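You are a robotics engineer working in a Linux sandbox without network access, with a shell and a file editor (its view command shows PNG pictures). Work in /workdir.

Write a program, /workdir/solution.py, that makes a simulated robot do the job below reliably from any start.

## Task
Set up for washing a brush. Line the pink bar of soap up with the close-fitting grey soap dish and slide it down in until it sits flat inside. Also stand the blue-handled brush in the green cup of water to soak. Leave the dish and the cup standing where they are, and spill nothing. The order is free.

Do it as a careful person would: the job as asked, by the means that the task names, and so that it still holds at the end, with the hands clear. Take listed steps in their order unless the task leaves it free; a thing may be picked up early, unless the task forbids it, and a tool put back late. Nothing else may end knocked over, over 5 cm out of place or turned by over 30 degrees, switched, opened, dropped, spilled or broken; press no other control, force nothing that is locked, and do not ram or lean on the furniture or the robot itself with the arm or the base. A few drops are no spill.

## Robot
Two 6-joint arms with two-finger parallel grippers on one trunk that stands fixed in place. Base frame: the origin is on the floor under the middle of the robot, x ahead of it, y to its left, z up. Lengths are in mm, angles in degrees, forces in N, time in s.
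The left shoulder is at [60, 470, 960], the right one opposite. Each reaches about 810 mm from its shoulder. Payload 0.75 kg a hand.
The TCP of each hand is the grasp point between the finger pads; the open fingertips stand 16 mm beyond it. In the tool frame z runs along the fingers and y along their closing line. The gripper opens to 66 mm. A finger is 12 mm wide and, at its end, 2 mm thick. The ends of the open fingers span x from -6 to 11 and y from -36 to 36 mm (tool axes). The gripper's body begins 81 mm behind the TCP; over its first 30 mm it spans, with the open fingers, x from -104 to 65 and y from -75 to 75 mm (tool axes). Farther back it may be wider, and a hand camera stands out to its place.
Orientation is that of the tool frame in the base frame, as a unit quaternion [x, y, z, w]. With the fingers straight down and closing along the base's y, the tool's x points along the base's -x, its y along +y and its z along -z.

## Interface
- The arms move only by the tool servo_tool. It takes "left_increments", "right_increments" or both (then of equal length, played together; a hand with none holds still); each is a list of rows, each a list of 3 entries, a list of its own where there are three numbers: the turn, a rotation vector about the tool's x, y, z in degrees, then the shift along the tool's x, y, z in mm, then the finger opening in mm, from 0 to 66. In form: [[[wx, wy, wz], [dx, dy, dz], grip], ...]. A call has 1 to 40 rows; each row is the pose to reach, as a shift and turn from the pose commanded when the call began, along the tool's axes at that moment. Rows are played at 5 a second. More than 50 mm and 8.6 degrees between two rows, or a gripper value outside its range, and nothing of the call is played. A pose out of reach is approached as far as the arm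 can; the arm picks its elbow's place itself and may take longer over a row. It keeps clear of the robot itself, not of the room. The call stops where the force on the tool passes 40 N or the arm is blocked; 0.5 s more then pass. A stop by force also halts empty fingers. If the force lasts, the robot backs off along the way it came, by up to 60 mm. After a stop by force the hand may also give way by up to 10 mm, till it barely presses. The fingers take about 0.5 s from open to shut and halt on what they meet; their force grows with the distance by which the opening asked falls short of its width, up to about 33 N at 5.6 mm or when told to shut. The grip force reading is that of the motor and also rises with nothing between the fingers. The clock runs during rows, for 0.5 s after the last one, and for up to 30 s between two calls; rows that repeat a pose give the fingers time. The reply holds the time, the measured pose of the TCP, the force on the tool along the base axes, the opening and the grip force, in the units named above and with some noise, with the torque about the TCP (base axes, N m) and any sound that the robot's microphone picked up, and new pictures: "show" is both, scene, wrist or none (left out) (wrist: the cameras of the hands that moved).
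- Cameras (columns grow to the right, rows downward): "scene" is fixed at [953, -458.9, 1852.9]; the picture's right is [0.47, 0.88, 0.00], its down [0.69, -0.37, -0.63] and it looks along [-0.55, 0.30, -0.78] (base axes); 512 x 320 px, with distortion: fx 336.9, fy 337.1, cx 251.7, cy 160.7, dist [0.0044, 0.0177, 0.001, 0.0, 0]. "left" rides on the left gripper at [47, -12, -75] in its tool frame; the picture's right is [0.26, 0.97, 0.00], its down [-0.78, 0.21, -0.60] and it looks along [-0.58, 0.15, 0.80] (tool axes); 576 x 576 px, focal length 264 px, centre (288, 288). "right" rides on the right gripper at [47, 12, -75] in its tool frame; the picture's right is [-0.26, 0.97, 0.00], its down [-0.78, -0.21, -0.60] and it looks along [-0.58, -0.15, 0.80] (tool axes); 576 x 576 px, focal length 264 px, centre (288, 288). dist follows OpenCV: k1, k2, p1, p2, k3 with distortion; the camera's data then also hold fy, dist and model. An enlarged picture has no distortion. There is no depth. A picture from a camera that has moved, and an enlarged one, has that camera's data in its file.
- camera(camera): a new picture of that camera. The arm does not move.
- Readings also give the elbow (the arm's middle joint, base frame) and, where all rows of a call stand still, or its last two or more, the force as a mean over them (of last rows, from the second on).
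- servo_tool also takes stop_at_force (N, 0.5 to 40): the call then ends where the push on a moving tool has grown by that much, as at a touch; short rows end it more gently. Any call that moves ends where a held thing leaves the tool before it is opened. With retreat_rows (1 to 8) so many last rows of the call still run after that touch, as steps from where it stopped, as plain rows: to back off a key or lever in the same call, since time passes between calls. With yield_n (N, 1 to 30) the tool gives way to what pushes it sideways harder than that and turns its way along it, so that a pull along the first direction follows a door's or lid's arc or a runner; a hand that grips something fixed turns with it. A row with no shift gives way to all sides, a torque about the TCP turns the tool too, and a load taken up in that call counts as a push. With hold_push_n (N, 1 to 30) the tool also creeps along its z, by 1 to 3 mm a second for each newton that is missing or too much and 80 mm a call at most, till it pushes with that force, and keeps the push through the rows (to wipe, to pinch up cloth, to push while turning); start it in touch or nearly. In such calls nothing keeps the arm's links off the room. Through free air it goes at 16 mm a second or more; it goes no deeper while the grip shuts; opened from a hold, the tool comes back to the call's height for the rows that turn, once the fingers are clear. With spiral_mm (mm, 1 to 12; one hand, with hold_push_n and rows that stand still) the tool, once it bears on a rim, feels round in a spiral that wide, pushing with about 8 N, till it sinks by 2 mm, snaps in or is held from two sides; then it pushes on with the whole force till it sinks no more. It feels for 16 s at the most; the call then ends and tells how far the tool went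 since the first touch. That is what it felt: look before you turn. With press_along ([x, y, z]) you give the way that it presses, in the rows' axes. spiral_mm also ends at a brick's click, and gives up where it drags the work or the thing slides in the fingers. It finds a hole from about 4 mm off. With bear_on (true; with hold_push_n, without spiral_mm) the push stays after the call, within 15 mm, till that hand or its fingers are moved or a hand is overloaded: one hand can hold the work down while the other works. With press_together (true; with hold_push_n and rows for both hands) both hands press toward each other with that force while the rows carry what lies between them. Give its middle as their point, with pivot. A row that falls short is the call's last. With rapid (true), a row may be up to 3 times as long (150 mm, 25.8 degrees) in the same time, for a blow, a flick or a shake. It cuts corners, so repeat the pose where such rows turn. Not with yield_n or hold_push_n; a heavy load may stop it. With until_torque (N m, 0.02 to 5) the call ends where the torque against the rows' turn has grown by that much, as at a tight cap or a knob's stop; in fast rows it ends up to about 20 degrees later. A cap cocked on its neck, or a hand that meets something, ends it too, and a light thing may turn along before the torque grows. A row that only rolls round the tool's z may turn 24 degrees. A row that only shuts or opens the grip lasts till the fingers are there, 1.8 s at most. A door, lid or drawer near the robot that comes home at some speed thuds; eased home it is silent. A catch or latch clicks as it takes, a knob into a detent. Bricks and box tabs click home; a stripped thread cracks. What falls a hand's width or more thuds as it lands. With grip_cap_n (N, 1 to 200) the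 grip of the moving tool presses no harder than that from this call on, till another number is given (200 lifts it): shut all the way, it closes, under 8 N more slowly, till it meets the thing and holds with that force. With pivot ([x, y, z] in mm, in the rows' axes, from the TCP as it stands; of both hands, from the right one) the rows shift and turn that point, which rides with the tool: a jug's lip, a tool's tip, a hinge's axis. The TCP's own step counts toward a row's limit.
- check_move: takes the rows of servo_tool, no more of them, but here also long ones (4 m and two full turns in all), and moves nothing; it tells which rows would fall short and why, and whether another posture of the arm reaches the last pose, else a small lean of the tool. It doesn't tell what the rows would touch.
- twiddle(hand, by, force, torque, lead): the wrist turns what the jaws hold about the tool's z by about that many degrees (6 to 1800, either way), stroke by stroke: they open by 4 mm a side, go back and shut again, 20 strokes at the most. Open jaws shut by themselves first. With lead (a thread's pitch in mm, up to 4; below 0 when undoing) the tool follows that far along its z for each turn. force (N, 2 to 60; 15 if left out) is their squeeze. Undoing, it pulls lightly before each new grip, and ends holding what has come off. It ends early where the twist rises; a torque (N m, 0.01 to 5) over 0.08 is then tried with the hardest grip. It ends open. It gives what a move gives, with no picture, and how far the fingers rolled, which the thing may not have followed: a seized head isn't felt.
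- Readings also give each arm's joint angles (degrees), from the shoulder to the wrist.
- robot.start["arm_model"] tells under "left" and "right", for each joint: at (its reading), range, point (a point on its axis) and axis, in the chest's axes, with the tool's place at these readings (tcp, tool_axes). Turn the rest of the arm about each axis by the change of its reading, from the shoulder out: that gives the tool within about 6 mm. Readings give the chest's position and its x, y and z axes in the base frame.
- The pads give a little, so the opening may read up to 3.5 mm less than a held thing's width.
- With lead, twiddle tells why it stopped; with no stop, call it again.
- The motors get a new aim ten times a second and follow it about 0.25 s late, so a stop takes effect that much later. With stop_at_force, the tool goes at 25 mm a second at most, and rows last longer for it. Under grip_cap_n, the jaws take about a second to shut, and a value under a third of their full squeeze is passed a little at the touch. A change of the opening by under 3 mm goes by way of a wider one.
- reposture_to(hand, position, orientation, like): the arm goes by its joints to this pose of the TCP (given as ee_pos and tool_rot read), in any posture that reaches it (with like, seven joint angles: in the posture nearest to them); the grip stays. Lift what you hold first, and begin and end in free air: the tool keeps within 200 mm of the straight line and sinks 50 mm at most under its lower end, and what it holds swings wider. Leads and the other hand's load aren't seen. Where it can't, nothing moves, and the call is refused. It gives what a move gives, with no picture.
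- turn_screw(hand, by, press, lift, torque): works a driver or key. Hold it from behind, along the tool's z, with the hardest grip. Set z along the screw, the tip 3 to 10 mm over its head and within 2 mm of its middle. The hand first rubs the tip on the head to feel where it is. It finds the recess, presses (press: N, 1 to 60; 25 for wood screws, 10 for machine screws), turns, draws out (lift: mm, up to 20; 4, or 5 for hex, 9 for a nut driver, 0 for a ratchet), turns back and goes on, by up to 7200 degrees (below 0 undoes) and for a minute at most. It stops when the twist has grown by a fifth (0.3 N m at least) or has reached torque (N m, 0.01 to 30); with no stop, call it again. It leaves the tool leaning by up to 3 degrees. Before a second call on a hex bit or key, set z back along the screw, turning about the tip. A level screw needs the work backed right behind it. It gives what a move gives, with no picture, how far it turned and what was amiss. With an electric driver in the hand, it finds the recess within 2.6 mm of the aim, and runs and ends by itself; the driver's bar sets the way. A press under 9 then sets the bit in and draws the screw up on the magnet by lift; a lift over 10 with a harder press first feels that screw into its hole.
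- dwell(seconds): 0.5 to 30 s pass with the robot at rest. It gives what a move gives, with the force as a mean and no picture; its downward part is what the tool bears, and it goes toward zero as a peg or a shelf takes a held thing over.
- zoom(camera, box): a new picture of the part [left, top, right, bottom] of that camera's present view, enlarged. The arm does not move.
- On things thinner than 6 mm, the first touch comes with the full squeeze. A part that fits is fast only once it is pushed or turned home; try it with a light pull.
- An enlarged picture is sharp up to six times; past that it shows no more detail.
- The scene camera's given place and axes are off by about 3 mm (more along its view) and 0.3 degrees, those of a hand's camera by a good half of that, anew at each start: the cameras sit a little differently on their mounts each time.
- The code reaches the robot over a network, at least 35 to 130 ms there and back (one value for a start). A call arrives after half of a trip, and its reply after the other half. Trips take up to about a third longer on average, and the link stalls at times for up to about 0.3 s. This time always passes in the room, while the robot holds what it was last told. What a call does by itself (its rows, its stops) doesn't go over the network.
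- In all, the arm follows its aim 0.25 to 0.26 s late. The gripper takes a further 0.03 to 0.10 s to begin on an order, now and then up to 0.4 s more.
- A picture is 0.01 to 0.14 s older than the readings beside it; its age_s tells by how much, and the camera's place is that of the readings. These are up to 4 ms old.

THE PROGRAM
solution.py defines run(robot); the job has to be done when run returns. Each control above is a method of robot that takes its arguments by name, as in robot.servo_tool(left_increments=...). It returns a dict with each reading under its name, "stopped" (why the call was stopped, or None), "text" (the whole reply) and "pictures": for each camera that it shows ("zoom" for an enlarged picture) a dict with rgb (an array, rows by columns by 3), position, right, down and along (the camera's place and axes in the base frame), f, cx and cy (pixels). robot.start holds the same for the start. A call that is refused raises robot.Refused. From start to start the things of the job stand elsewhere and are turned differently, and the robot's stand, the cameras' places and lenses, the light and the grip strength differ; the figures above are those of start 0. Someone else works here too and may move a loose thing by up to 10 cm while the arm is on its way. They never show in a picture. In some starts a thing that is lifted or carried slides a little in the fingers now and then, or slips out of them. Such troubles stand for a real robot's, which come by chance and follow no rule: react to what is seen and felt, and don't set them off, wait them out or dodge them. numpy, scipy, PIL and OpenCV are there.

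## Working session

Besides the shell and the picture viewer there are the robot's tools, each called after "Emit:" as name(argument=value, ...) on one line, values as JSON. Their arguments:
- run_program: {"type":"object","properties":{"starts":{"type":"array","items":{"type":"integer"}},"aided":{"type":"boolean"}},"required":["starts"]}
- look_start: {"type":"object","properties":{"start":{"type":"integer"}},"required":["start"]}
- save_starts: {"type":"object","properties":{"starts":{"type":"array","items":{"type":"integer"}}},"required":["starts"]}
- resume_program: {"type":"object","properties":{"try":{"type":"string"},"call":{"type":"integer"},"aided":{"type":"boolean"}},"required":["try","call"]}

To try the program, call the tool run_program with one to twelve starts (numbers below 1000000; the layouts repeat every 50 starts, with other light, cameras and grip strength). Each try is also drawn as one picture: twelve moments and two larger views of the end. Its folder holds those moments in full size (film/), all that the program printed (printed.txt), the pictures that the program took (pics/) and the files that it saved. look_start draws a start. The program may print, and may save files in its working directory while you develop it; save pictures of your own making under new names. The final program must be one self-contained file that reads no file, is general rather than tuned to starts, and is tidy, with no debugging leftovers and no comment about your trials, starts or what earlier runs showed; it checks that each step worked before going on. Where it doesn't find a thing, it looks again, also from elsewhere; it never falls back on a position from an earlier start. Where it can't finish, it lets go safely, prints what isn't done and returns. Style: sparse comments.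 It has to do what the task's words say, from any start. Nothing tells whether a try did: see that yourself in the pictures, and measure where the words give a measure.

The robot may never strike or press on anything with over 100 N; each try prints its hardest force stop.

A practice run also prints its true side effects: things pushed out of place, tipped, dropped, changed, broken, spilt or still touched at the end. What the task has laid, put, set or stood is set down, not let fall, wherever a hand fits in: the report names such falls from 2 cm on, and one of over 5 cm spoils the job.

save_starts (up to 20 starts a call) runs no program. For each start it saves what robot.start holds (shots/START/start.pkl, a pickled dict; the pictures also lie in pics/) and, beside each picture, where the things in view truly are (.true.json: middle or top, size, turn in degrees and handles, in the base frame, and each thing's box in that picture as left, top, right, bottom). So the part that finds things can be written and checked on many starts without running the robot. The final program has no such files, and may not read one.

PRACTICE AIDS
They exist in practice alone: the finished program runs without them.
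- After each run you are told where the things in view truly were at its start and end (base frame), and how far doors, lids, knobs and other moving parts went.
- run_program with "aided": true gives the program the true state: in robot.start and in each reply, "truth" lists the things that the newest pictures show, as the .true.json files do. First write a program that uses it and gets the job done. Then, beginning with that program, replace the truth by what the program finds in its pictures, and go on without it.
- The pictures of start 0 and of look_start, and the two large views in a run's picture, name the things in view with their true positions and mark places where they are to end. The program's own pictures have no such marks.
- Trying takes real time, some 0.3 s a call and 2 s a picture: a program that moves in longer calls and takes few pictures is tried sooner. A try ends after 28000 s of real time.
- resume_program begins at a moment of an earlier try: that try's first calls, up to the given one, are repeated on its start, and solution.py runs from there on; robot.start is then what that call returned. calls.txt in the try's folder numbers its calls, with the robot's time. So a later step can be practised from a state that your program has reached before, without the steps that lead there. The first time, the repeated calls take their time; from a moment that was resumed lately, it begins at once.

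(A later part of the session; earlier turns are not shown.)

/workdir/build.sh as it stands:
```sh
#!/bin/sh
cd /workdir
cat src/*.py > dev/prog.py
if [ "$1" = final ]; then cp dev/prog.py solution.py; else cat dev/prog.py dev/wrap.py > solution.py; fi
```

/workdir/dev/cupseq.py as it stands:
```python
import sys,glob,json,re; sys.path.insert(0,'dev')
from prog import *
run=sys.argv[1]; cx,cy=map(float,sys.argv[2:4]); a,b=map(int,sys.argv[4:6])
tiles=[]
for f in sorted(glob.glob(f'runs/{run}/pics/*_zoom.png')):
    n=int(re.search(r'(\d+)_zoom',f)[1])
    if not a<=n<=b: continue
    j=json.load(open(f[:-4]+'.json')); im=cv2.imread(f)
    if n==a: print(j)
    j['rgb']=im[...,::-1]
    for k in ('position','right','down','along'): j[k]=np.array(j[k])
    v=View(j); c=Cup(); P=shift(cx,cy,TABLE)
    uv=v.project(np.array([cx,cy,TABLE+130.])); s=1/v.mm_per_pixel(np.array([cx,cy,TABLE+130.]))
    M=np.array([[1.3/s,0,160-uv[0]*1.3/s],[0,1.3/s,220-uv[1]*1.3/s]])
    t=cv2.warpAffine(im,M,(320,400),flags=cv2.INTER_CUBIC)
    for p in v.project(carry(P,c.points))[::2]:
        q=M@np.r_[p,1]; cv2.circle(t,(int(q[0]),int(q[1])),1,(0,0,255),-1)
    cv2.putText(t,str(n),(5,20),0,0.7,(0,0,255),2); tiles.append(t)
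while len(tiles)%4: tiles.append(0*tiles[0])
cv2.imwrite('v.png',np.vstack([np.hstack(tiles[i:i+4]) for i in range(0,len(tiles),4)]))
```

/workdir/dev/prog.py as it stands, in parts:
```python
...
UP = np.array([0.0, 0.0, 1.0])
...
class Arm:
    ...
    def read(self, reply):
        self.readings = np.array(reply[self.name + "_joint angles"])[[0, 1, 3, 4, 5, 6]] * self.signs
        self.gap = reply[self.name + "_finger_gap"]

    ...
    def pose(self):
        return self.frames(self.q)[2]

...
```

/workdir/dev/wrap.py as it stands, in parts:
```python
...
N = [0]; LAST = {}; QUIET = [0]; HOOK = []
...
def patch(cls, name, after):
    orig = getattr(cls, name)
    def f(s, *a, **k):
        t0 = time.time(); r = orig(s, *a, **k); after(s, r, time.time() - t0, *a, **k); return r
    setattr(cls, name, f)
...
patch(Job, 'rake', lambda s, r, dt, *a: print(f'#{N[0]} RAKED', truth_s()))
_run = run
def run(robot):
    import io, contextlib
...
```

View /workdir/v.png

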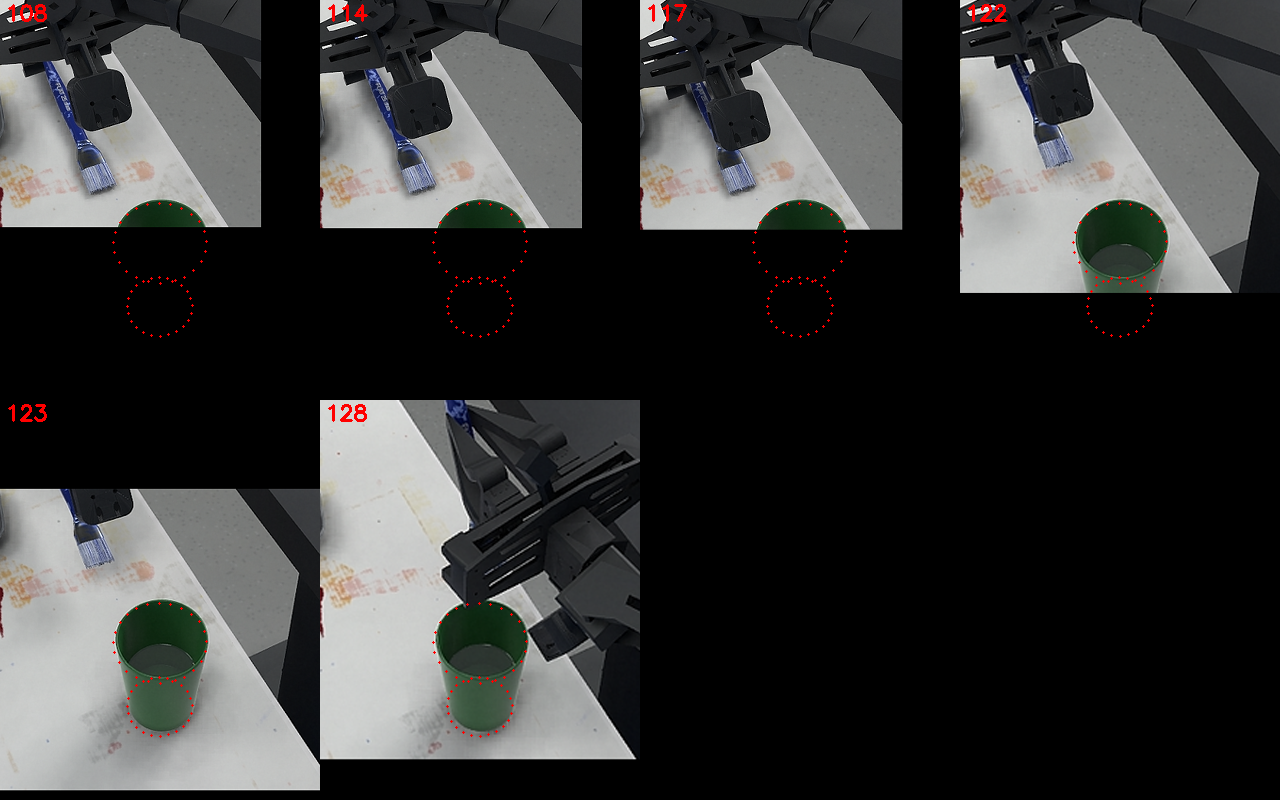

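```bash
cd /workdir && python dev/cupseq.py 056_start2022 403 189 127 154 && python - <<'E'
import cv2,numpy as np
ims=[cv2.resize(cv2.imread(f'/workdir/runs/056_start2022/pics/{n}_left.png'),(400,400)) for n in (121,127,132,136,139,146)]
cv2.imwrite('/workdir/w.png',np.vstack([np.hstack(ims[:3]),np.hstack(ims[3:])]))
E
```

```text
(no output)
```

View /workdir/v.png

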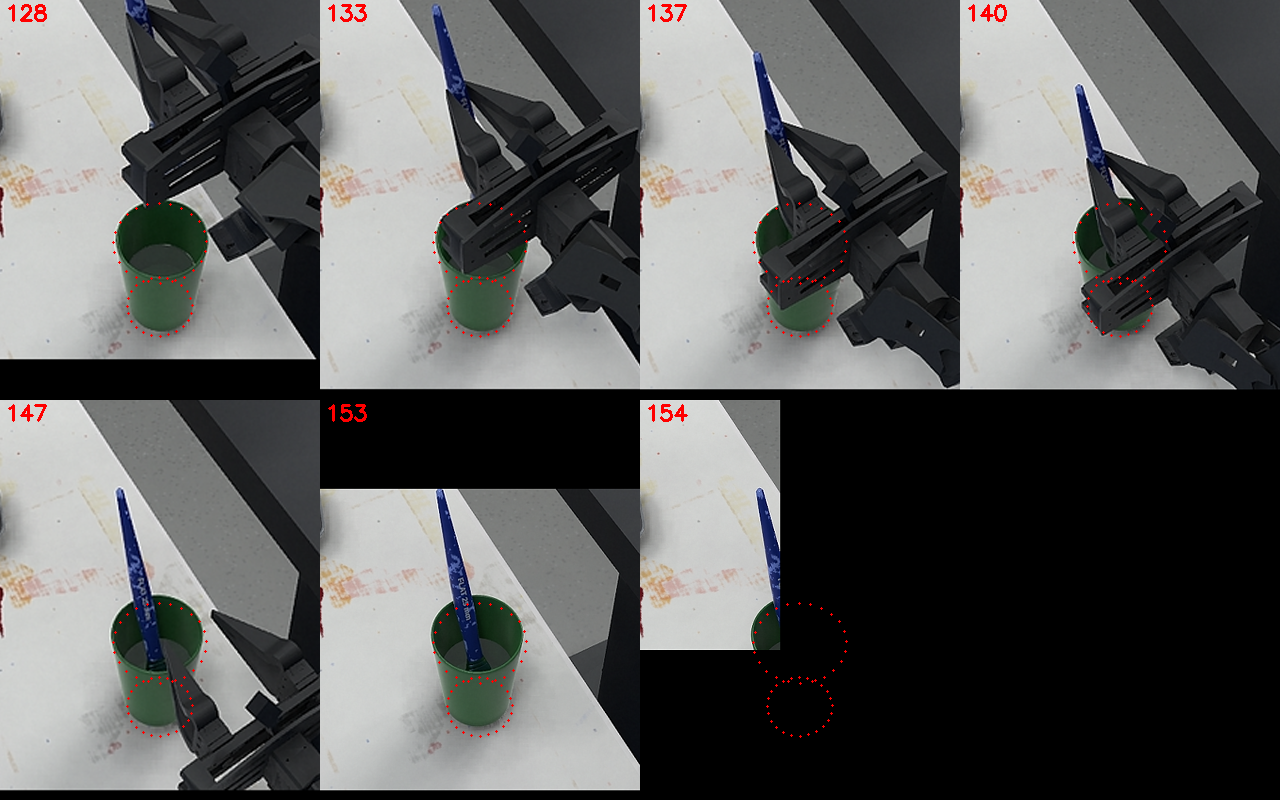

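View /workdir/w.png

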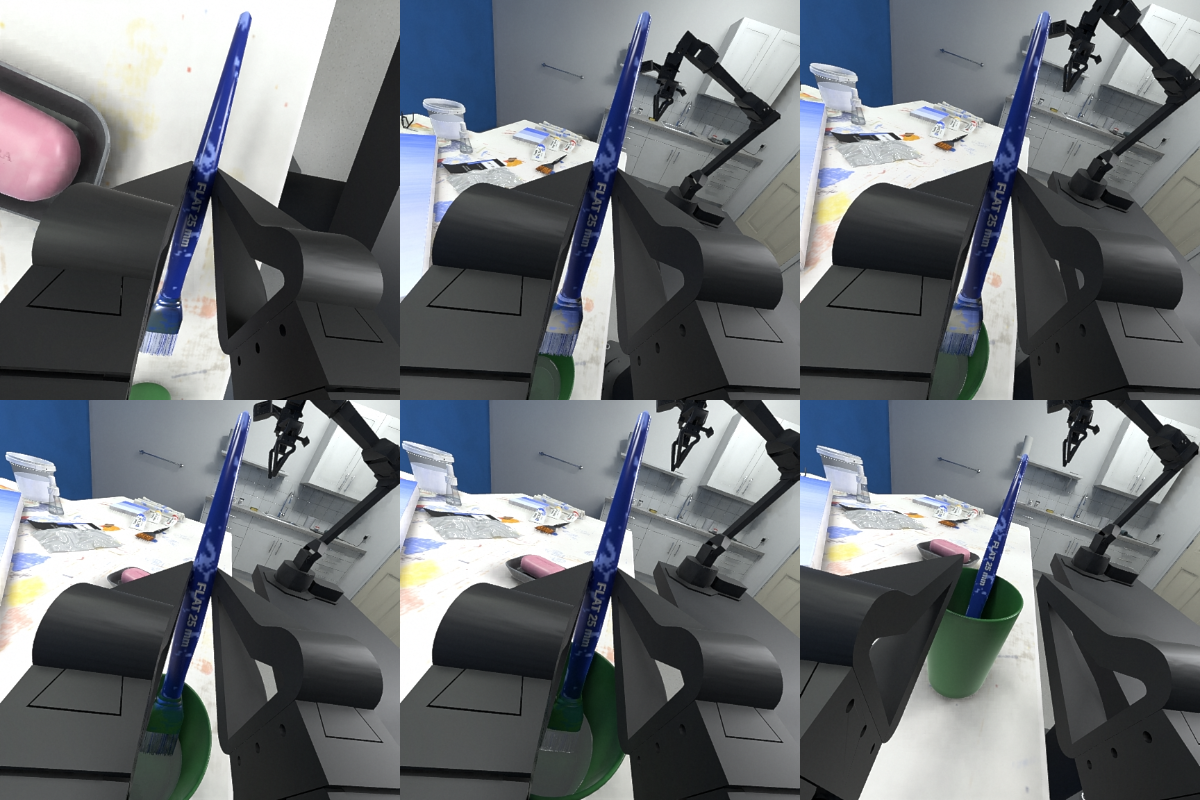

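```bash
cd /workdir && python - <<'E'
s=open('dev/wrap.py').read()
s=s.replace("_run = run\n",'''def a_load(s, r, dt, arm):
    t = {x['name']: x for x in LAST.get('truth', [])}
    if arm.load is s.brush and 'blue flat brush' in t and 'mixing cup' in t:
        b, c = t['blue flat brush'], t['mixing cup']
        print(f'#{N[0]} TRUE brush-cup', np.subtract(b['centre'], c['centre']), 'tilt', b.get('tilt'), 'est', (s.brush.pose @ [20, 0, 0, 1])[:3] - s.cup.pose[:3, 3] - 50 * UP, 'pitch', round(float(np.degrees(np.arcsin(-s.brush.pose[2, 0])))), 'cup', c['centre'], s.cup.pose[:2, 3], t.get('blue flat brush bristles'))
patch(Job, 'look_at_load', a_load)
_run = run
''')
open('dev/wrap.py','w').write(s)
E
./build.sh
```

```text
(no output)
```

Emit:
run_program(starts=[2022,2012,2019,2020,2014,2023], aided=true)

```text
start 2022: the program ran to its end; ended at 142 s after 109 calls; force stops 0; side effects: none; picture: runs/057_start2022/film.png
truly, at the start (base frame, mm): brush soap middle [544.0, -193.0, 875.0], turned -88.0 degrees; soap dish top [513.0, -77.0, 870.0], turned -14.0 degrees; blue flat brush middle [389.0, -59.0, 866.0], turned 85.0 degrees; mixing cup middle [403.0, 189.0, 910.0], turned -118.0 degrees; blue flat brush bristles middle [398.0, 45.0, 864.0], turned to 0.4 degrees (shut 0.0, open 55.0); soap dish middle [513.0, -77.0, 872.0], turned -14.0 degrees
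truly, at the end (base frame, mm): brush soap middle [510.0, -74.0, 884.0], turned 163.0 degrees; soap dish top [513.0, -76.0, 870.0], turned -15.0 degrees; blue flat brush middle [394.0, 157.0, 972.0], turned 75.0 degrees; mixing cup middle [403.0, 189.0, 910.0], turned -118.0 degrees; wide flat brush middle [620.0, -498.0, 866.0], turned 83.0 degrees
truly, parts that move: blue flat brush bristles turns from 0 (shut) to 55 (open) degrees: 0.4 at the start, 0 to 0.4 on the way, 0.2 at the end; wide flat brush bristles turns from 0 (shut) to 55 (open) degrees: 0.6 at the start, 0.6 to 0.6 on the way, 0.6 at the end; mist bottle button slides from 0 (shut) to 6 (open) mm: -0 at the start, -0 to -0 on the way, -0 at the end
Done: the soap lies in the dish and the brush stands in the cup.
cpu 23 calls 109

start 2012: the program ran to its end; ended at 260 s after 208 calls; force stops 0; side effects: none; picture: runs/057_start2012/film.png
truly, at the start (base frame, mm): brush soap middle [458.0, -185.0, 875.0], turned -164.0 degrees; soap dish top [500.0, -70.0, 870.0], turned 0.0 degrees; blue flat brush middle [501.0, 59.0, 866.0], turned 147.0 degrees; mixing cup middle [542.0, 326.0, 910.0], turned -148.0 degrees; blue flat brush bristles middle [412.0, 115.0, 864.0], turned to 0.4 degrees (shut 0.0, open 55.0); soap dish middle [500.0, -70.0, 872.0], turned 0.0 degrees
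truly, at the end (base frame, mm): brush soap middle [500.0, -69.0, 884.0], turned 177.0 degrees; soap dish top [500.0, -70.0, 870.0], turned 0.0 degrees; blue flat brush middle [551.0, 295.0, 972.0], turned 112.0 degrees; mixing cup middle [539.0, 326.0, 910.0], turned -148.0 degrees; wide flat brush middle [620.0, -498.0, 866.0], turned 83.0 degrees
truly, parts that move: blue flat brush bristles turns from 0 (shut) to 55 (open) degrees: 0.4 at the start, -26.3 to 0.5 on the way, 0.5 at the end; wide flat brush bristles turns from 0 (shut) to 55 (open) degrees: 0.6 at the start, 0.6 to 0.6 on the way, 0.6 at the end
Setback: the soap is not where it was.
Setback: it slipped out.
Coming in afresh with the brush: it has moved in the fingers.
Done: the soap lies in the dish and the brush stands in the cup.
cpu 41 calls 208

start 2019: the program ran to its end; ended at 136 s after 112 calls; force stops 0; side effects: none; picture: runs/057_start2019/film.png
truly, at the start (base frame, mm): brush soap middle [472.0, -228.0, 875.0], turned -104.0 degrees; soap dish top [484.0, -30.0, 870.0], turned -148.0 degrees; blue flat brush middle [336.0, 232.0, 866.0], turned -86.0 degrees; mixing cup middle [483.0, 249.0, 910.0], turned -90.0 degrees; blue flat brush bristles middle [343.0, 127.0, 864.0], turned to 0.4 degrees (shut 0.0, open 55.0); soap dish middle [484.0, -30.0, 872.0], turned -148.0 degrees
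truly, at the end (base frame, mm): brush soap middle [483.0, -29.0, 884.0], turned -148.0 degrees; soap dish top [484.0, -30.0, 870.0], turned -148.0 degrees; blue flat brush middle [476.0, 217.0, 973.0], turned 77.0 degrees; mixing cup middle [483.0, 249.0, 910.0], turned -90.0 degrees; wide flat brush middle [620.0, -498.0, 866.0], turned 83.0 degrees
truly, parts that move: blue flat brush bristles turns from 0 (shut) to 55 (open) degrees: 0.4 at the start, -8.5 to 0.4 on the way, 0.2 at the end; wide flat brush bristles turns from 0 (shut) to 55 (open) degrees: 0.6 at the start, 0.6 to 0.6 on the way, 0.6 at the end
Done: the soap lies in the dish and the brush stands in the cup.
cpu 23 calls 112

start 2020: the program ran to its end; ended at 174 s after 133 calls; force stops 0; side effects: none; picture: runs/057_start2020/film.png
truly, at the start (base frame, mm): brush soap middle [552.0, -392.0, 875.0], turned -19.0 degrees; soap dish top [533.0, -176.0, 870.0], turned -64.0 degrees; blue flat brush middle [456.0, 120.0, 866.0], turned -118.0 degrees; mixing cup middle [589.0, 363.0, 910.0], turned 60.0 degrees; blue flat brush bristles middle [407.0, 27.0, 864.0], turned to 0.4 degrees (shut 0.0, open 55.0); soap dish middle [533.0, -176.0, 872.0], turned -64.0 degrees
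truly, at the end (base frame, mm): brush soap middle [533.0, -173.0, 884.0], turned -64.0 degrees; soap dish top [533.0, -176.0, 870.0], turned -64.0 degrees; blue flat brush middle [611.0, 338.0, 973.0], turned 129.0 degrees; mixing cup middle [589.0, 363.0, 910.0], turned 60.0 degrees
truly, parts that move: blue flat brush bristles turns from 0 (shut) to 55 (open) degrees: 0.4 at the start, -8.6 to 0.5 on the way, 0.5 at the end; wide flat brush bristles turns from 0 (shut) to 55 (open) degrees: 0.6 at the start, 0.6 to 0.6 on the way, 0.6 at the end; mist bottle button slides from 0 (shut) to 6 (open) mm: -0 at the start, -0 to -0 on the way, -0 at the end
Setback: it slipped out.
Done: the soap lies in the dish and the brush stands in the cup.
cpu 28 calls 133

start 2014: the program ran to its end; ended at 134 s after 120 calls; force stops 0; side effects: none; picture: runs/057_start2014/film.png
truly, at the start (base frame, mm): brush soap middle [427.0, -245.0, 875.0], turned -170.0 degrees; soap dish top [414.0, -33.0, 870.0], turned 61.0 degrees; blue flat brush middle [232.0, -13.0, 866.0], turned 92.0 degrees; mixing cup middle [389.0, 153.0, 910.0], turned -3.0 degrees; blue flat brush bristles middle [227.0, 92.0, 864.0], turned to 0.4 degrees (shut 0.0, open 55.0); soap dish middle [414.0, -33.0, 872.0], turned 61.0 degrees
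truly, at the end (base frame, mm): brush soap middle [413.0, -31.0, 884.0], turned -120.0 degrees; soap dish top [414.0, -33.0, 870.0], turned 61.0 degrees; blue flat brush middle [371.0, 125.0, 973.0], turned 59.0 degrees; mixing cup middle [389.0, 153.0, 910.0], turned -3.0 degrees; wide flat brush middle [520.0, -548.0, 866.0], turned 83.0 degrees; wide flat brush bristles middle [533.0, -434.0, 866.0], turned to 0.6 degrees (shut 0.0, open 55.0); cobalt blue paint tube middle [609.0, -559.0, 871.0], turned -72.0 degrees
truly, parts that move: blue flat brush bristles turns from 0 (shut) to 55 (open) degrees: 0.4 at the start, -1.3 to 0.4 on the way, 0.4 at the end; wide flat brush bristles turns from 0 (shut) to 55 (open) degrees: 0.6 at the start, 0.6 to 0.6 on the way, 0.6 at the end; mist bottle button slides from 0 (shut) to 6 (open) mm: -0 at the start, -0 to -0 on the way, -0 at the end
Setback: the soap is not where it was.
Done: the soap lies in the dish and the brush stands in the cup.
cpu 24 calls 120

start 2023: the program ran to its end; ended at 205 s after 153 calls; force stops 0; side effects: none; picture: runs/057_start2023/film.png
truly, at the start (base frame, mm): brush soap middle [615.0, -394.0, 875.0], turned -46.0 degrees; soap dish top [504.0, 21.0, 870.0], turned -25.0 degrees; blue flat brush middle [484.0, 148.0, 866.0], turned 170.0 degrees; mixing cup middle [613.0, 383.0, 910.0], turned 146.0 degrees; blue flat brush bristles middle [381.0, 167.0, 864.0], turned to 0.4 degrees (shut 0.0, open 55.0); soap dish middle [504.0, 21.0, 872.0], turned -25.0 degrees
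truly, at the end (base frame, mm): brush soap middle [504.0, 22.0, 884.0], turned -27.0 degrees; soap dish top [504.0, 21.0, 870.0], turned -25.0 degrees; blue flat brush middle [629.0, 354.0, 972.0], turned 119.0 degrees; mixing cup middle [613.0, 383.0, 910.0], turned 146.0 degrees
truly, parts that move: blue flat brush bristles turns from 0 (shut) to 55 (open) degrees: 0.4 at the start, -19.9 to 0.4 on the way, 0.3 at the end; wide flat brush bristles turns from 0 (shut) to 55 (open) degrees: 0.6 at the start, 0.6 to 0.6 on the way, 0.6 at the end; mist bottle button slides from 0 (shut) to 6 (open) mm: -0 at the start, -0 to -0 on the way, -0 at the end
Done: the soap lies in the dish and the brush stands in the cup.
cpu 35 calls 153
```

```bash
cd /workdir && for s in 2022 2012 2019 2020 2014 2023; do echo == $s; awk '/PICKED brush/{p=1} p' runs/057_start$s/dev.txt | grep "TRUE\|hand \|fit brush\|RELEASED\|PICKED\|Setback\|afresh" | sed 's/ off .* at / at /; s/  */ /g' | cut -c1-170 | tail -20; done
```

```text
== 2022
 #82 fit brush v1 sup 0.98 vis 0.41 [ 396.6 155.9 1177.0] yaw 80.2 pitch 71.2 roll -0.1 d [-0.0 -0.8 0.5 3.3 -0.4 -0.0]
 #82 inhand [ -2.3 -0.7 -12.0] yaw 0.1 pitch -20.0 roll 1.4
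#82 TRUE brush-cup [ -2.0 -23.0 249.0] tilt 72 est [ -2.4 -23.4 248.1] pitch 71 cup [403.0, 189.0, 910.0] [400.1 185.6] {'name': 'blue flat brush bristles', 'centre': [40
 #85 hand left located False at [ 394.5 165.8 1101.8] 1.4s
 #86 fit brush v1 sup 1.00 vis 0.40 [ 393.3 154.6 1103.6] yaw 79.4 pitch 71.6 roll -0.1 d [ 0.0 -0.6 0.0 1.0 0.2 0.3]
 #86 inhand [ -1.4 -0.5 -11.4] yaw 0.1 pitch -20.6 roll 1.4
#86 TRUE brush-cup [ -5.0 -25.0 177.0] tilt 73 est [ -5.1 -24.7 174.7] pitch 72 cup [403.0, 189.0, 910.0] [399.6 185.5] {'name': 'blue flat brush bristles', 'centre': [40
 #90 hand left located False at [ 395.5 165.8 1052.0] 1.4s
 #91 fit brush v1 sup 1.00 vis 0.40 [ 394.0 154.8 1054.4] yaw 80.2 pitch 71.6 roll 0.1 d [ 0.0 -0.6 -0.2 -0.4 0.4 0.3]
 #91 inhand [ -1.9 -0.2 -11.2] yaw -0.2 pitch -21.2 roll 1.5
#91 TRUE brush-cup [ -5.0 -26.0 127.0] tilt 73 est [ -4.5 -24.5 125.5] pitch 72 cup [403.0, 189.0, 910.0] [399.6 185.5] {'name': 'blue flat brush bristles', 'centre': [40
 #94 hand left located False at [ 395.4 165.3 1016.1] 2.2s
 #95 fit brush v1 sup 1.00 vis 0.40 [ 394.1 154.3 1018.1] yaw 78.6 pitch 71.3 roll -0.5 d [ 0.0 -1.0 -0.2 0.5 -0.2 -0.1]
 #95 inhand [ -1.4 -0.3 -11.2] yaw -0.4 pitch -22.2 roll 1.6
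#95 TRUE brush-cup [ -5.0 -26.0 92.0] tilt 74 est [ -4.2 -24.9 89.2] pitch 71 cup [403.0, 189.0, 910.0] [399.6 185.5] {'name': 'blue flat brush bristles', 'centre': [403.
 #100 hand left located False at [405.1 231.4 991.5] 2.3s
 #100 fit brush v1 sup 0.47 vis 1.00 [406.8 220.1 974.9] yaw 76.7 pitch 63.3 roll -1.3 d [ 0.0 -8.9 -1.6 18.0 -3.0 -5.6]
#100 RELEASED
 #101 fit brush v1 sup 0.78 vis 1.00 [370.2 104.5 936.0] yaw -115.9 pitch 28.0 roll 0.0 d [ 0.0 -4.0 0.1 0.8 -0.8 -0.3]
 #109 fit brush v1 sup 0.69 vis 1.00 [367.8 102.1 934.7] yaw -114.2 pitch 30.7 roll 0.8 d [ 0.0 -1.2 1.6 3.7 2.6 -0.0]
== 2012
 #183 fit brush v1 sup 0.83 vis 0.46 [ 553.9 304.3 1179.8] yaw 108.9 pitch 70.5 roll -0.3 d [ 0.0 -1.6 -0.9 -1.0 -1.0 -0.1]
 #183 inhand [ -2.9 -1.4 -11.6] yaw -0.7 pitch 7.9 roll -0.2
#183 TRUE brush-cup [ 10.0 -18.0 251.0] tilt 74 est [ 9.2 -22.3 251.0] pitch 70 cup [539.0, 326.0, 910.0] [542.6 332.9] {'name': 'blue flat brush bristles', 'centre': [53
 #185 hand left located False at [ 548.2 314.2 1106.3] 2.9s
 #186 fit brush v1 sup 0.96 vis 0.48 [ 554.2 303.7 1103.2] yaw 109.8 pitch 72.5 roll -0.1 d [ 0.0 0.5 -0.1 0.5 -0.7 -0.5]
 #186 inhand [ -2.5 -2.1 -12.1] yaw -0.8 pitch 8.5 roll -0.2
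#186 TRUE brush-cup [ 10.0 -19.0 174.0] tilt 75 est [ 9.6 -23.6 174.2] pitch 72 cup [539.0, 326.0, 910.0] [542.6 332.9] {'name': 'blue flat brush bristles', 'centre': [53
 #190 hand left located True at [ 551.8 315.7 1062.0] 2.6s
 #191 fit brush v2 sup 0.91 vis 0.98 [ 555.0 306.7 1057.0] yaw 112.3 pitch 73.6 roll 0.5 d [-0.0 0.9 1.0 2.5 2.2 1.8]
 #191 inhand [ 0.3 0.1 -10.7] yaw 0.2 pitch 9.4 roll -0.0
#191 TRUE brush-cup [ 10.0 -20.0 127.0] tilt 75 est [ 10.3 -21.1 127.9] pitch 74 cup [539.0, 326.0, 910.0] [542.5 333.0] {'name': 'blue flat brush bristles', 'centre': [5
 #194 hand left located True at [ 548.9 312.8 1022.2] 2.6s
 #195 fit brush v2 sup 0.81 vis 1.00 [ 552.6 303.5 1017.7] yaw 107.2 pitch 71.4 roll -0.8 d [-0.0 -0.6 -0.7 -0.8 -0.4 -0.5]
 #195 inhand [ -0.6 -0.2 -11.0] yaw -0.5 pitch 8.8 roll -0.1
#195 TRUE brush-cup [ 8.0 -23.0 88.0] tilt 73 est [ 8.2 -23.4 88.7] pitch 71 cup [539.0, 326.0, 910.0] [542.5 333.0] {'name': 'blue flat brush bristles', 'centre': [537.0
 #200 hand left located True at [ 529.6 371.6 1033.9] 2.8s
 #200 fit brush v1 sup 0.54 vis 1.00 [ 536.8 364.7 1007.2] yaw 111.3 pitch 54.6 roll 0.7 d [ -0.0 -17.8 0.4 21.6 -4.4 -5.7]
#200 RELEASED
 #201 fit brush v2 sup 0.39 vis 2.00 [559.5 276.4 947.3] yaw -81.2 pitch 43.8 roll 0.4 d [ 0.0 3.8 0.6 5.8 -1.1 -1.7]
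 #208 fit brush v1 sup 0.10 vis 1.00 [591.4 262.2 935.6] yaw -40.7 pitch 32.1 roll -0.3 d [-0.0 0.1 -0.6 2.0 -2.7 -0.0]
== 2019
 #87 fit brush v1 sup 0.50 vis 0.46 [ 476.7 220.7 1180.5] yaw 85.3 pitch 78.3 roll 1.1 d [-0.0 2.3 0.9 -4.8 -0.1 1.2]
 #87 inhand [ -3.2 0.4 -14.7] yaw 1.0 pitch 10.3 roll 0.5
#87 TRUE brush-cup [ -5.0 -25.0 248.0] tilt 78 est [ -4.9 -27.6 250.7] pitch 78 cup [483.0, 249.0, 910.0] [482.0 252.5] {'name': 'blue flat brush bristles', 'centre': [47
 #90 hand left located True at [ 476.9 235.4 1107.3] 2.2s
 #91 fit brush v2 sup 0.88 vis 0.98 [ 474.6 224.7 1102.9] yaw 80.5 pitch 71.2 roll 0.4 d [ 0.0 0.1 -0.6 1.1 -0.1 3.2]
 #91 inhand [ -1.5 0.3 -11.7] yaw 0.4 pitch 10.4 roll 0.4
#91 TRUE brush-cup [ -6.0 -21.0 173.0] tilt 72 est [ -6.5 -21.3 173.9] pitch 71 cup [483.0, 249.0, 910.0] [482.2 252.4] {'name': 'blue flat brush bristles', 'centre': [48
 #95 hand left located True at [ 478.6 230.7 1059.7] 2.2s
 #96 fit brush v2 sup 0.98 vis 1.00 [ 476.6 220.8 1054.1] yaw 80.7 pitch 72.9 roll 0.2 d [-0.0 1.0 0.1 1.6 -0.1 0.5]
 #96 inhand [ 0.2 0.3 -11.5] yaw 0.5 pitch 11.4 roll 0.4
#96 TRUE brush-cup [ -4.0 -26.0 125.0] tilt 72 est [ -4.5 -25.7 124.9] pitch 73 cup [483.0, 249.0, 910.0] [482.1 252.3] {'name': 'blue flat brush bristles', 'centre': [48
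 #98 hand left located True at [ 477.7 230.6 1025.7] 2.6s
 #99 fit brush v2 sup 0.82 vis 0.93 [ 475.5 219.5 1024.2] yaw 79.5 pitch 71.6 roll -0.2 d [-0.0 -0.4 0.1 -4.5 0.2 -0.0]
 #99 inhand [ -4.3 0.4 -10.7] yaw 0.6 pitch 10.9 roll 0.4
#99 TRUE brush-cup [ -5.0 -25.0 91.0] tilt 71 est [ -5.4 -26.9 95.2] pitch 72 cup [483.0, 249.0, 910.0] [482.0 252.5] {'name': 'blue flat brush bristles', 'centre': [484.
 #104 hand left located True at [ 489.2 290.5 1033.1] 2.8s
 #104 fit brush v1 sup 0.54 vis 1.00 [ 491.9 281.0 1004.6] yaw 77.4 pitch 54.2 roll -1.1 d [ -0.0 -17.7 -1.4 26.5 -4.7 -5.9]
#104 RELEASED
 #105 fit brush v2 sup 0.54 vis 1.52 [425.7 339.6 925.1] yaw 112.0 pitch 17.7 roll -0.0 d [ 0.0 -10.3 -0.0 -1.1 -0.3 -4.2]
 #112 fit brush v1 sup 0.90 vis 1.00 [440.3 294.3 955.1] yaw 97.7 pitch 47.3 roll -1.1 d [ 0.0 11.3 -1.6 -12.2 3.8 4.0]
== 2020
 #110 inhand [ -0.3 -0.2 -13.3] yaw -0.1 pitch 11.5 roll -0.1
#110 TRUE brush-cup [ 18.0 -20.0 248.0] tilt 72 est [ 18.0 -21.7 250.1] pitch 72 cup [589.0, 363.0, 910.0] [586.2 367.4] {'name': 'blue flat brush bristles', 'centre': [5
 #112 hand left located False at [ 599.2 351.9 1110.6] 2.9s
 #113 fit brush v1 sup 0.34 vis 0.50 [ 606.9 343.1 1103.2] yaw 130.3 pitch 72.3 roll 0.1 d [ 0.0 0.1 0.3 1.1 -0.1 -0.3]
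 #113 fit brush v1 sup 0.29 vis 0.56 [ 604.8 346.6 1091.9] yaw 130.0 pitch 70.6 roll 0.0 d [ 0.0 -1.6 0.2 1.4 -0.7 -2.6]
 #113 inhand [ -0.3 -0.2 -13.3] yaw -0.1 pitch 11.5 roll -0.1
#113 TRUE brush-cup [ 17.0 -17.0 172.0] tilt 73 est [ 16.7 -19.9 175.3] pitch 72 cup [589.0, 363.0, 910.0] [586.3 367.7] {'name': 'blue flat brush bristles', 'centre': [5
 #115 hand left located True at [ 602.1 351.3 1063.3] 3.0s
 #116 fit brush v2 sup 0.74 vis 1.10 [ 607.4 344.5 1052.0] yaw 131.2 pitch 74.4 roll 0.3 d [0.0 1.8 0.4 5.9 0.6 1.5]
 #116 inhand [ 5.8 0.4 -13.0] yaw 0.3 pitch 13.3 roll -0.0
#116 TRUE brush-cup [ 17.0 -17.0 122.0] tilt 73 est [ 17.5 -18.6 122.7] pitch 74 cup [589.0, 363.0, 910.0] [586.3 367.1] {'name': 'blue flat brush bristles', 'centre': [5
 #119 hand left located True at [ 601.2 348.4 1030.2] 3.3s
 #120 fit brush v2 sup 0.76 vis 1.08 [ 606.7 341.3 1021.0] yaw 128.0 pitch 69.0 roll -0.6 d [-0.0 -3.0 -0.5 -2.6 -0.1 -0.0]
 #120 inhand [ 3.2 0.3 -12.4] yaw -0.2 pitch 10.4 roll -0.1
#120 TRUE brush-cup [ 16.0 -20.0 89.0] tilt 70 est [ 16.0 -19.8 92.3] pitch 69 cup [589.0, 363.0, 910.0] [586.3 366.8] {'name': 'blue flat brush bristles', 'centre': [583
 #124 hand left located True at [ 563.2 397.1 1039.2] 2.6s
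 #124 fit brush v1 sup 0.52 vis 1.00 [ 573.2 389.7 1015.6] yaw 129.0 pitch 53.8 roll -0.5 d [ -0.0 -18.0 -0.5 13.2 -3.2 -7.2]
#124 RELEASED
 #125 fit brush v2 sup 0.48 vis 1.05 [639.4 427.1 942.5] yaw 74.8 pitch 29.1 roll -4.2 d [ 0.0 -4.6 -8.1 0.1 -16.6 2.2]
 #133 fit brush v1 sup 0.36 vis 1.00 [610.5 430.4 943.2] yaw 75.9 pitch 33.4 roll -4.8 d [-0.0 -2.2 -8.4 1.6 0.1 -0.7]
== 2014
 #99 fit brush v1 sup 0.90 vis 0.63 [ 375.9 134.3 1180.3] yaw 58.9 pitch 75.3 roll -0.3 d [ 0.0 3.8 -0.4 -1.9 -0.6 8.8]
 #99 inhand [-6.3 0.2 -4.5] yaw 0.3 pitch -3.1 roll 0.1
#99 TRUE brush-cup [ -7.0 -19.0 250.0] tilt 74 est [ -8.4 -17.0 251.0] pitch 75 cup [389.0, 153.0, 910.0] [386.9 155.6] {'name': 'blue flat brush bristles', 'centre': [39
 #101 hand left located False at [ 373.4 133.0 1098.4] 1.6s
 #102 fit brush v1 sup 0.84 vis 0.61 [ 370.5 128.2 1098.9] yaw 63.1 pitch 71.0 roll 1.0 d [-0.0 -1.2 0.8 4.4 -0.0 -1.0]
 #102 inhand [-1.9 0.1 -5.3] yaw 1.1 pitch -4.2 roll 0.0
#102 TRUE brush-cup [-12.0 -24.0 173.0] tilt 71 est [-13.5 -21.6 170.0] pitch 71 cup [389.0, 153.0, 910.0] [387.0 155.6] {'name': 'blue flat brush bristles', 'centre': [3
 #104 hand left located True at [ 377.0 134.2 1056.1] 2.1s
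 #105 fit brush v2 sup 0.96 vis 1.12 [ 372.0 125.7 1058.3] yaw 60.2 pitch 71.5 roll -0.2 d [-0.0 -0.9 0.2 -2.7 -0.0 -3.6]
 #105 inhand [-4.3 0.1 -9.1] yaw 1.2 pitch -5.2 roll 0.0
#105 TRUE brush-cup [-11.0 -25.0 128.0] tilt 72 est [-11.6 -24.2 129.3] pitch 72 cup [389.0, 153.0, 910.0] [386.8 155.5] {'name': 'blue flat brush bristles', 'centre': [3
 #107 hand left located True at [ 378.3 137.2 1018.2] 2.1s
 #108 fit brush v2 sup 0.92 vis 1.17 [ 372.3 127.6 1019.3] yaw 60.5 pitch 71.6 roll 0.2 d [ 0.0 -0.1 -0.1 0.5 0.2 -1.8]
 #108 inhand [ -3.6 0.3 -10.8] yaw 1.1 pitch -5.3 roll 0.0
#108 TRUE brush-cup [-12.0 -22.0 89.0] tilt 72 est [-11.4 -22.5 90.3] pitch 72 cup [389.0, 153.0, 910.0] [386.8 155.7] {'name': 'blue flat brush bristles', 'centre': [392
 #112 hand left located True at [ 410.0 195.3 1011.0] 1.9s
 #112 fit brush v1 sup 0.53 vis 1.00 [406.8 185.1 990.8] yaw 61.1 pitch 63.8 roll 0.2 d [ 0.0 -8.0 0.4 20.6 -2.6 -5.8]
#112 RELEASED
 #113 fit brush v2 sup 0.06 vis 1.26 [438.5 122.1 950.7] yaw -51.0 pitch 31.5 roll -8.6 d [ -0.0 0.9 -16.1 -26.2 -15.9 0.2]
 #120 fit brush v1 sup 0.00 vis 1.00 [478.7 124.0 932.5] yaw -16.0 pitch 30.0 roll 0.0 d [ 0.0 -0.0 -0.0 0.0 0.0 -0.0]
== 2023
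 #127 fit brush v1 sup 0.98 vis 0.44 [ 631.1 355.3 1178.9] yaw 120.3 pitch 69.8 roll -0.0 d [-0.0 -2.0 -0.5 0.4 -1.0 2.0]
 #127 inhand [ -0.9 0.1 -11.2] yaw -1.0 pitch -5.5 roll -0.8
#127 TRUE brush-cup [ 7.0 -15.0 245.0] tilt 69 est [ 11.0 -18.1 250.2] pitch 70 cup [613.0, 383.0, 910.0] [616.6 379.3] {'name': 'blue flat brush bristles', 'centre': [60
 #130 hand left located False at [ 627.5 361.3 1104.7] 1.6s
 #131 fit brush v1 sup 0.98 vis 0.44 [ 632.9 349.6 1103.3] yaw 121.0 pitch 71.1 roll 0.3 d [ 0.0 -1.0 0.5 -0.6 1.0 -1.5]
 #131 inhand [ -1.4 1.0 -12.8] yaw -0.4 pitch -6.5 roll -0.8
#131 TRUE brush-cup [ 7.0 -20.0 168.0] tilt 71 est [ 12.9 -24.3 174.4] pitch 71 cup [613.0, 383.0, 910.0] [616.6 379.4] {'name': 'blue flat brush bristles', 'centre': [60
 #135 hand left located False at [ 628.7 364.1 1058.2] 1.8s
 #136 fit brush v1 sup 0.82 vis 0.45 [ 634.3 350.3 1058.5] yaw 120.9 pitch 72.1 roll 0.2 d [-0.0 -0.3 0.5 -1.9 0.9 -1.4]
 #136 inhand [ -3.1 1.9 -14.4] yaw 0.1 pitch -6.8 roll -0.9
#136 TRUE brush-cup [ 8.0 -18.0 121.0] tilt 72 est [ 14.3 -23.7 129.5] pitch 72 cup [613.0, 383.0, 910.0] [616.9 379.3] {'name': 'blue flat brush bristles', 'centre': [60
 #138 hand left located False at [ 627.2 364.4 1019.8] 2.2s
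 #139 fit brush v1 sup 0.70 vis 0.47 [ 632.7 349.7 1017.8] yaw 122.5 pitch 71.0 roll 0.8 d [ 0.0 -1.2 0.7 1.9 0.5 -1.5]
 #139 inhand [ -1.1 2.4 -15.6] yaw 0.8 pitch -8.0 roll -1.0
#139 TRUE brush-cup [ 5.0 -18.0 81.0] tilt 72 est [ 12.3 -24.1 88.9] pitch 71 cup [613.0, 383.0, 910.0] [616.8 379.3] {'name': 'blue flat brush bristles', 'centre': [603.
 #144 hand left located True at [ 585.7 426.6 1004.7] 2.3s
 #144 fit brush v1 sup 0.46 vis 1.00 [596.6 416.8 984.9] yaw 120.4 pitch 56.9 roll -0.3 d [ 0.0 -13.6 0.6 17.3 -6.6 -4.5]
#144 RELEASED
 #145 fit brush v2 sup 0.45 vis 2.00 [625.3 363.4 984.6] yaw -63.1 pitch 39.4 roll -0.5 d [ -0.0 -4.6 -0.8 -37.7 -5.0 -1.7]
 #153 fit brush v1 sup 0.95 vis 1.00 [559.1 393.6 945.8] yaw 138.0 pitch 43.9 roll -1.0 d [-0.0 -0.1 -1.4 20.4 1.1 0.6]
```

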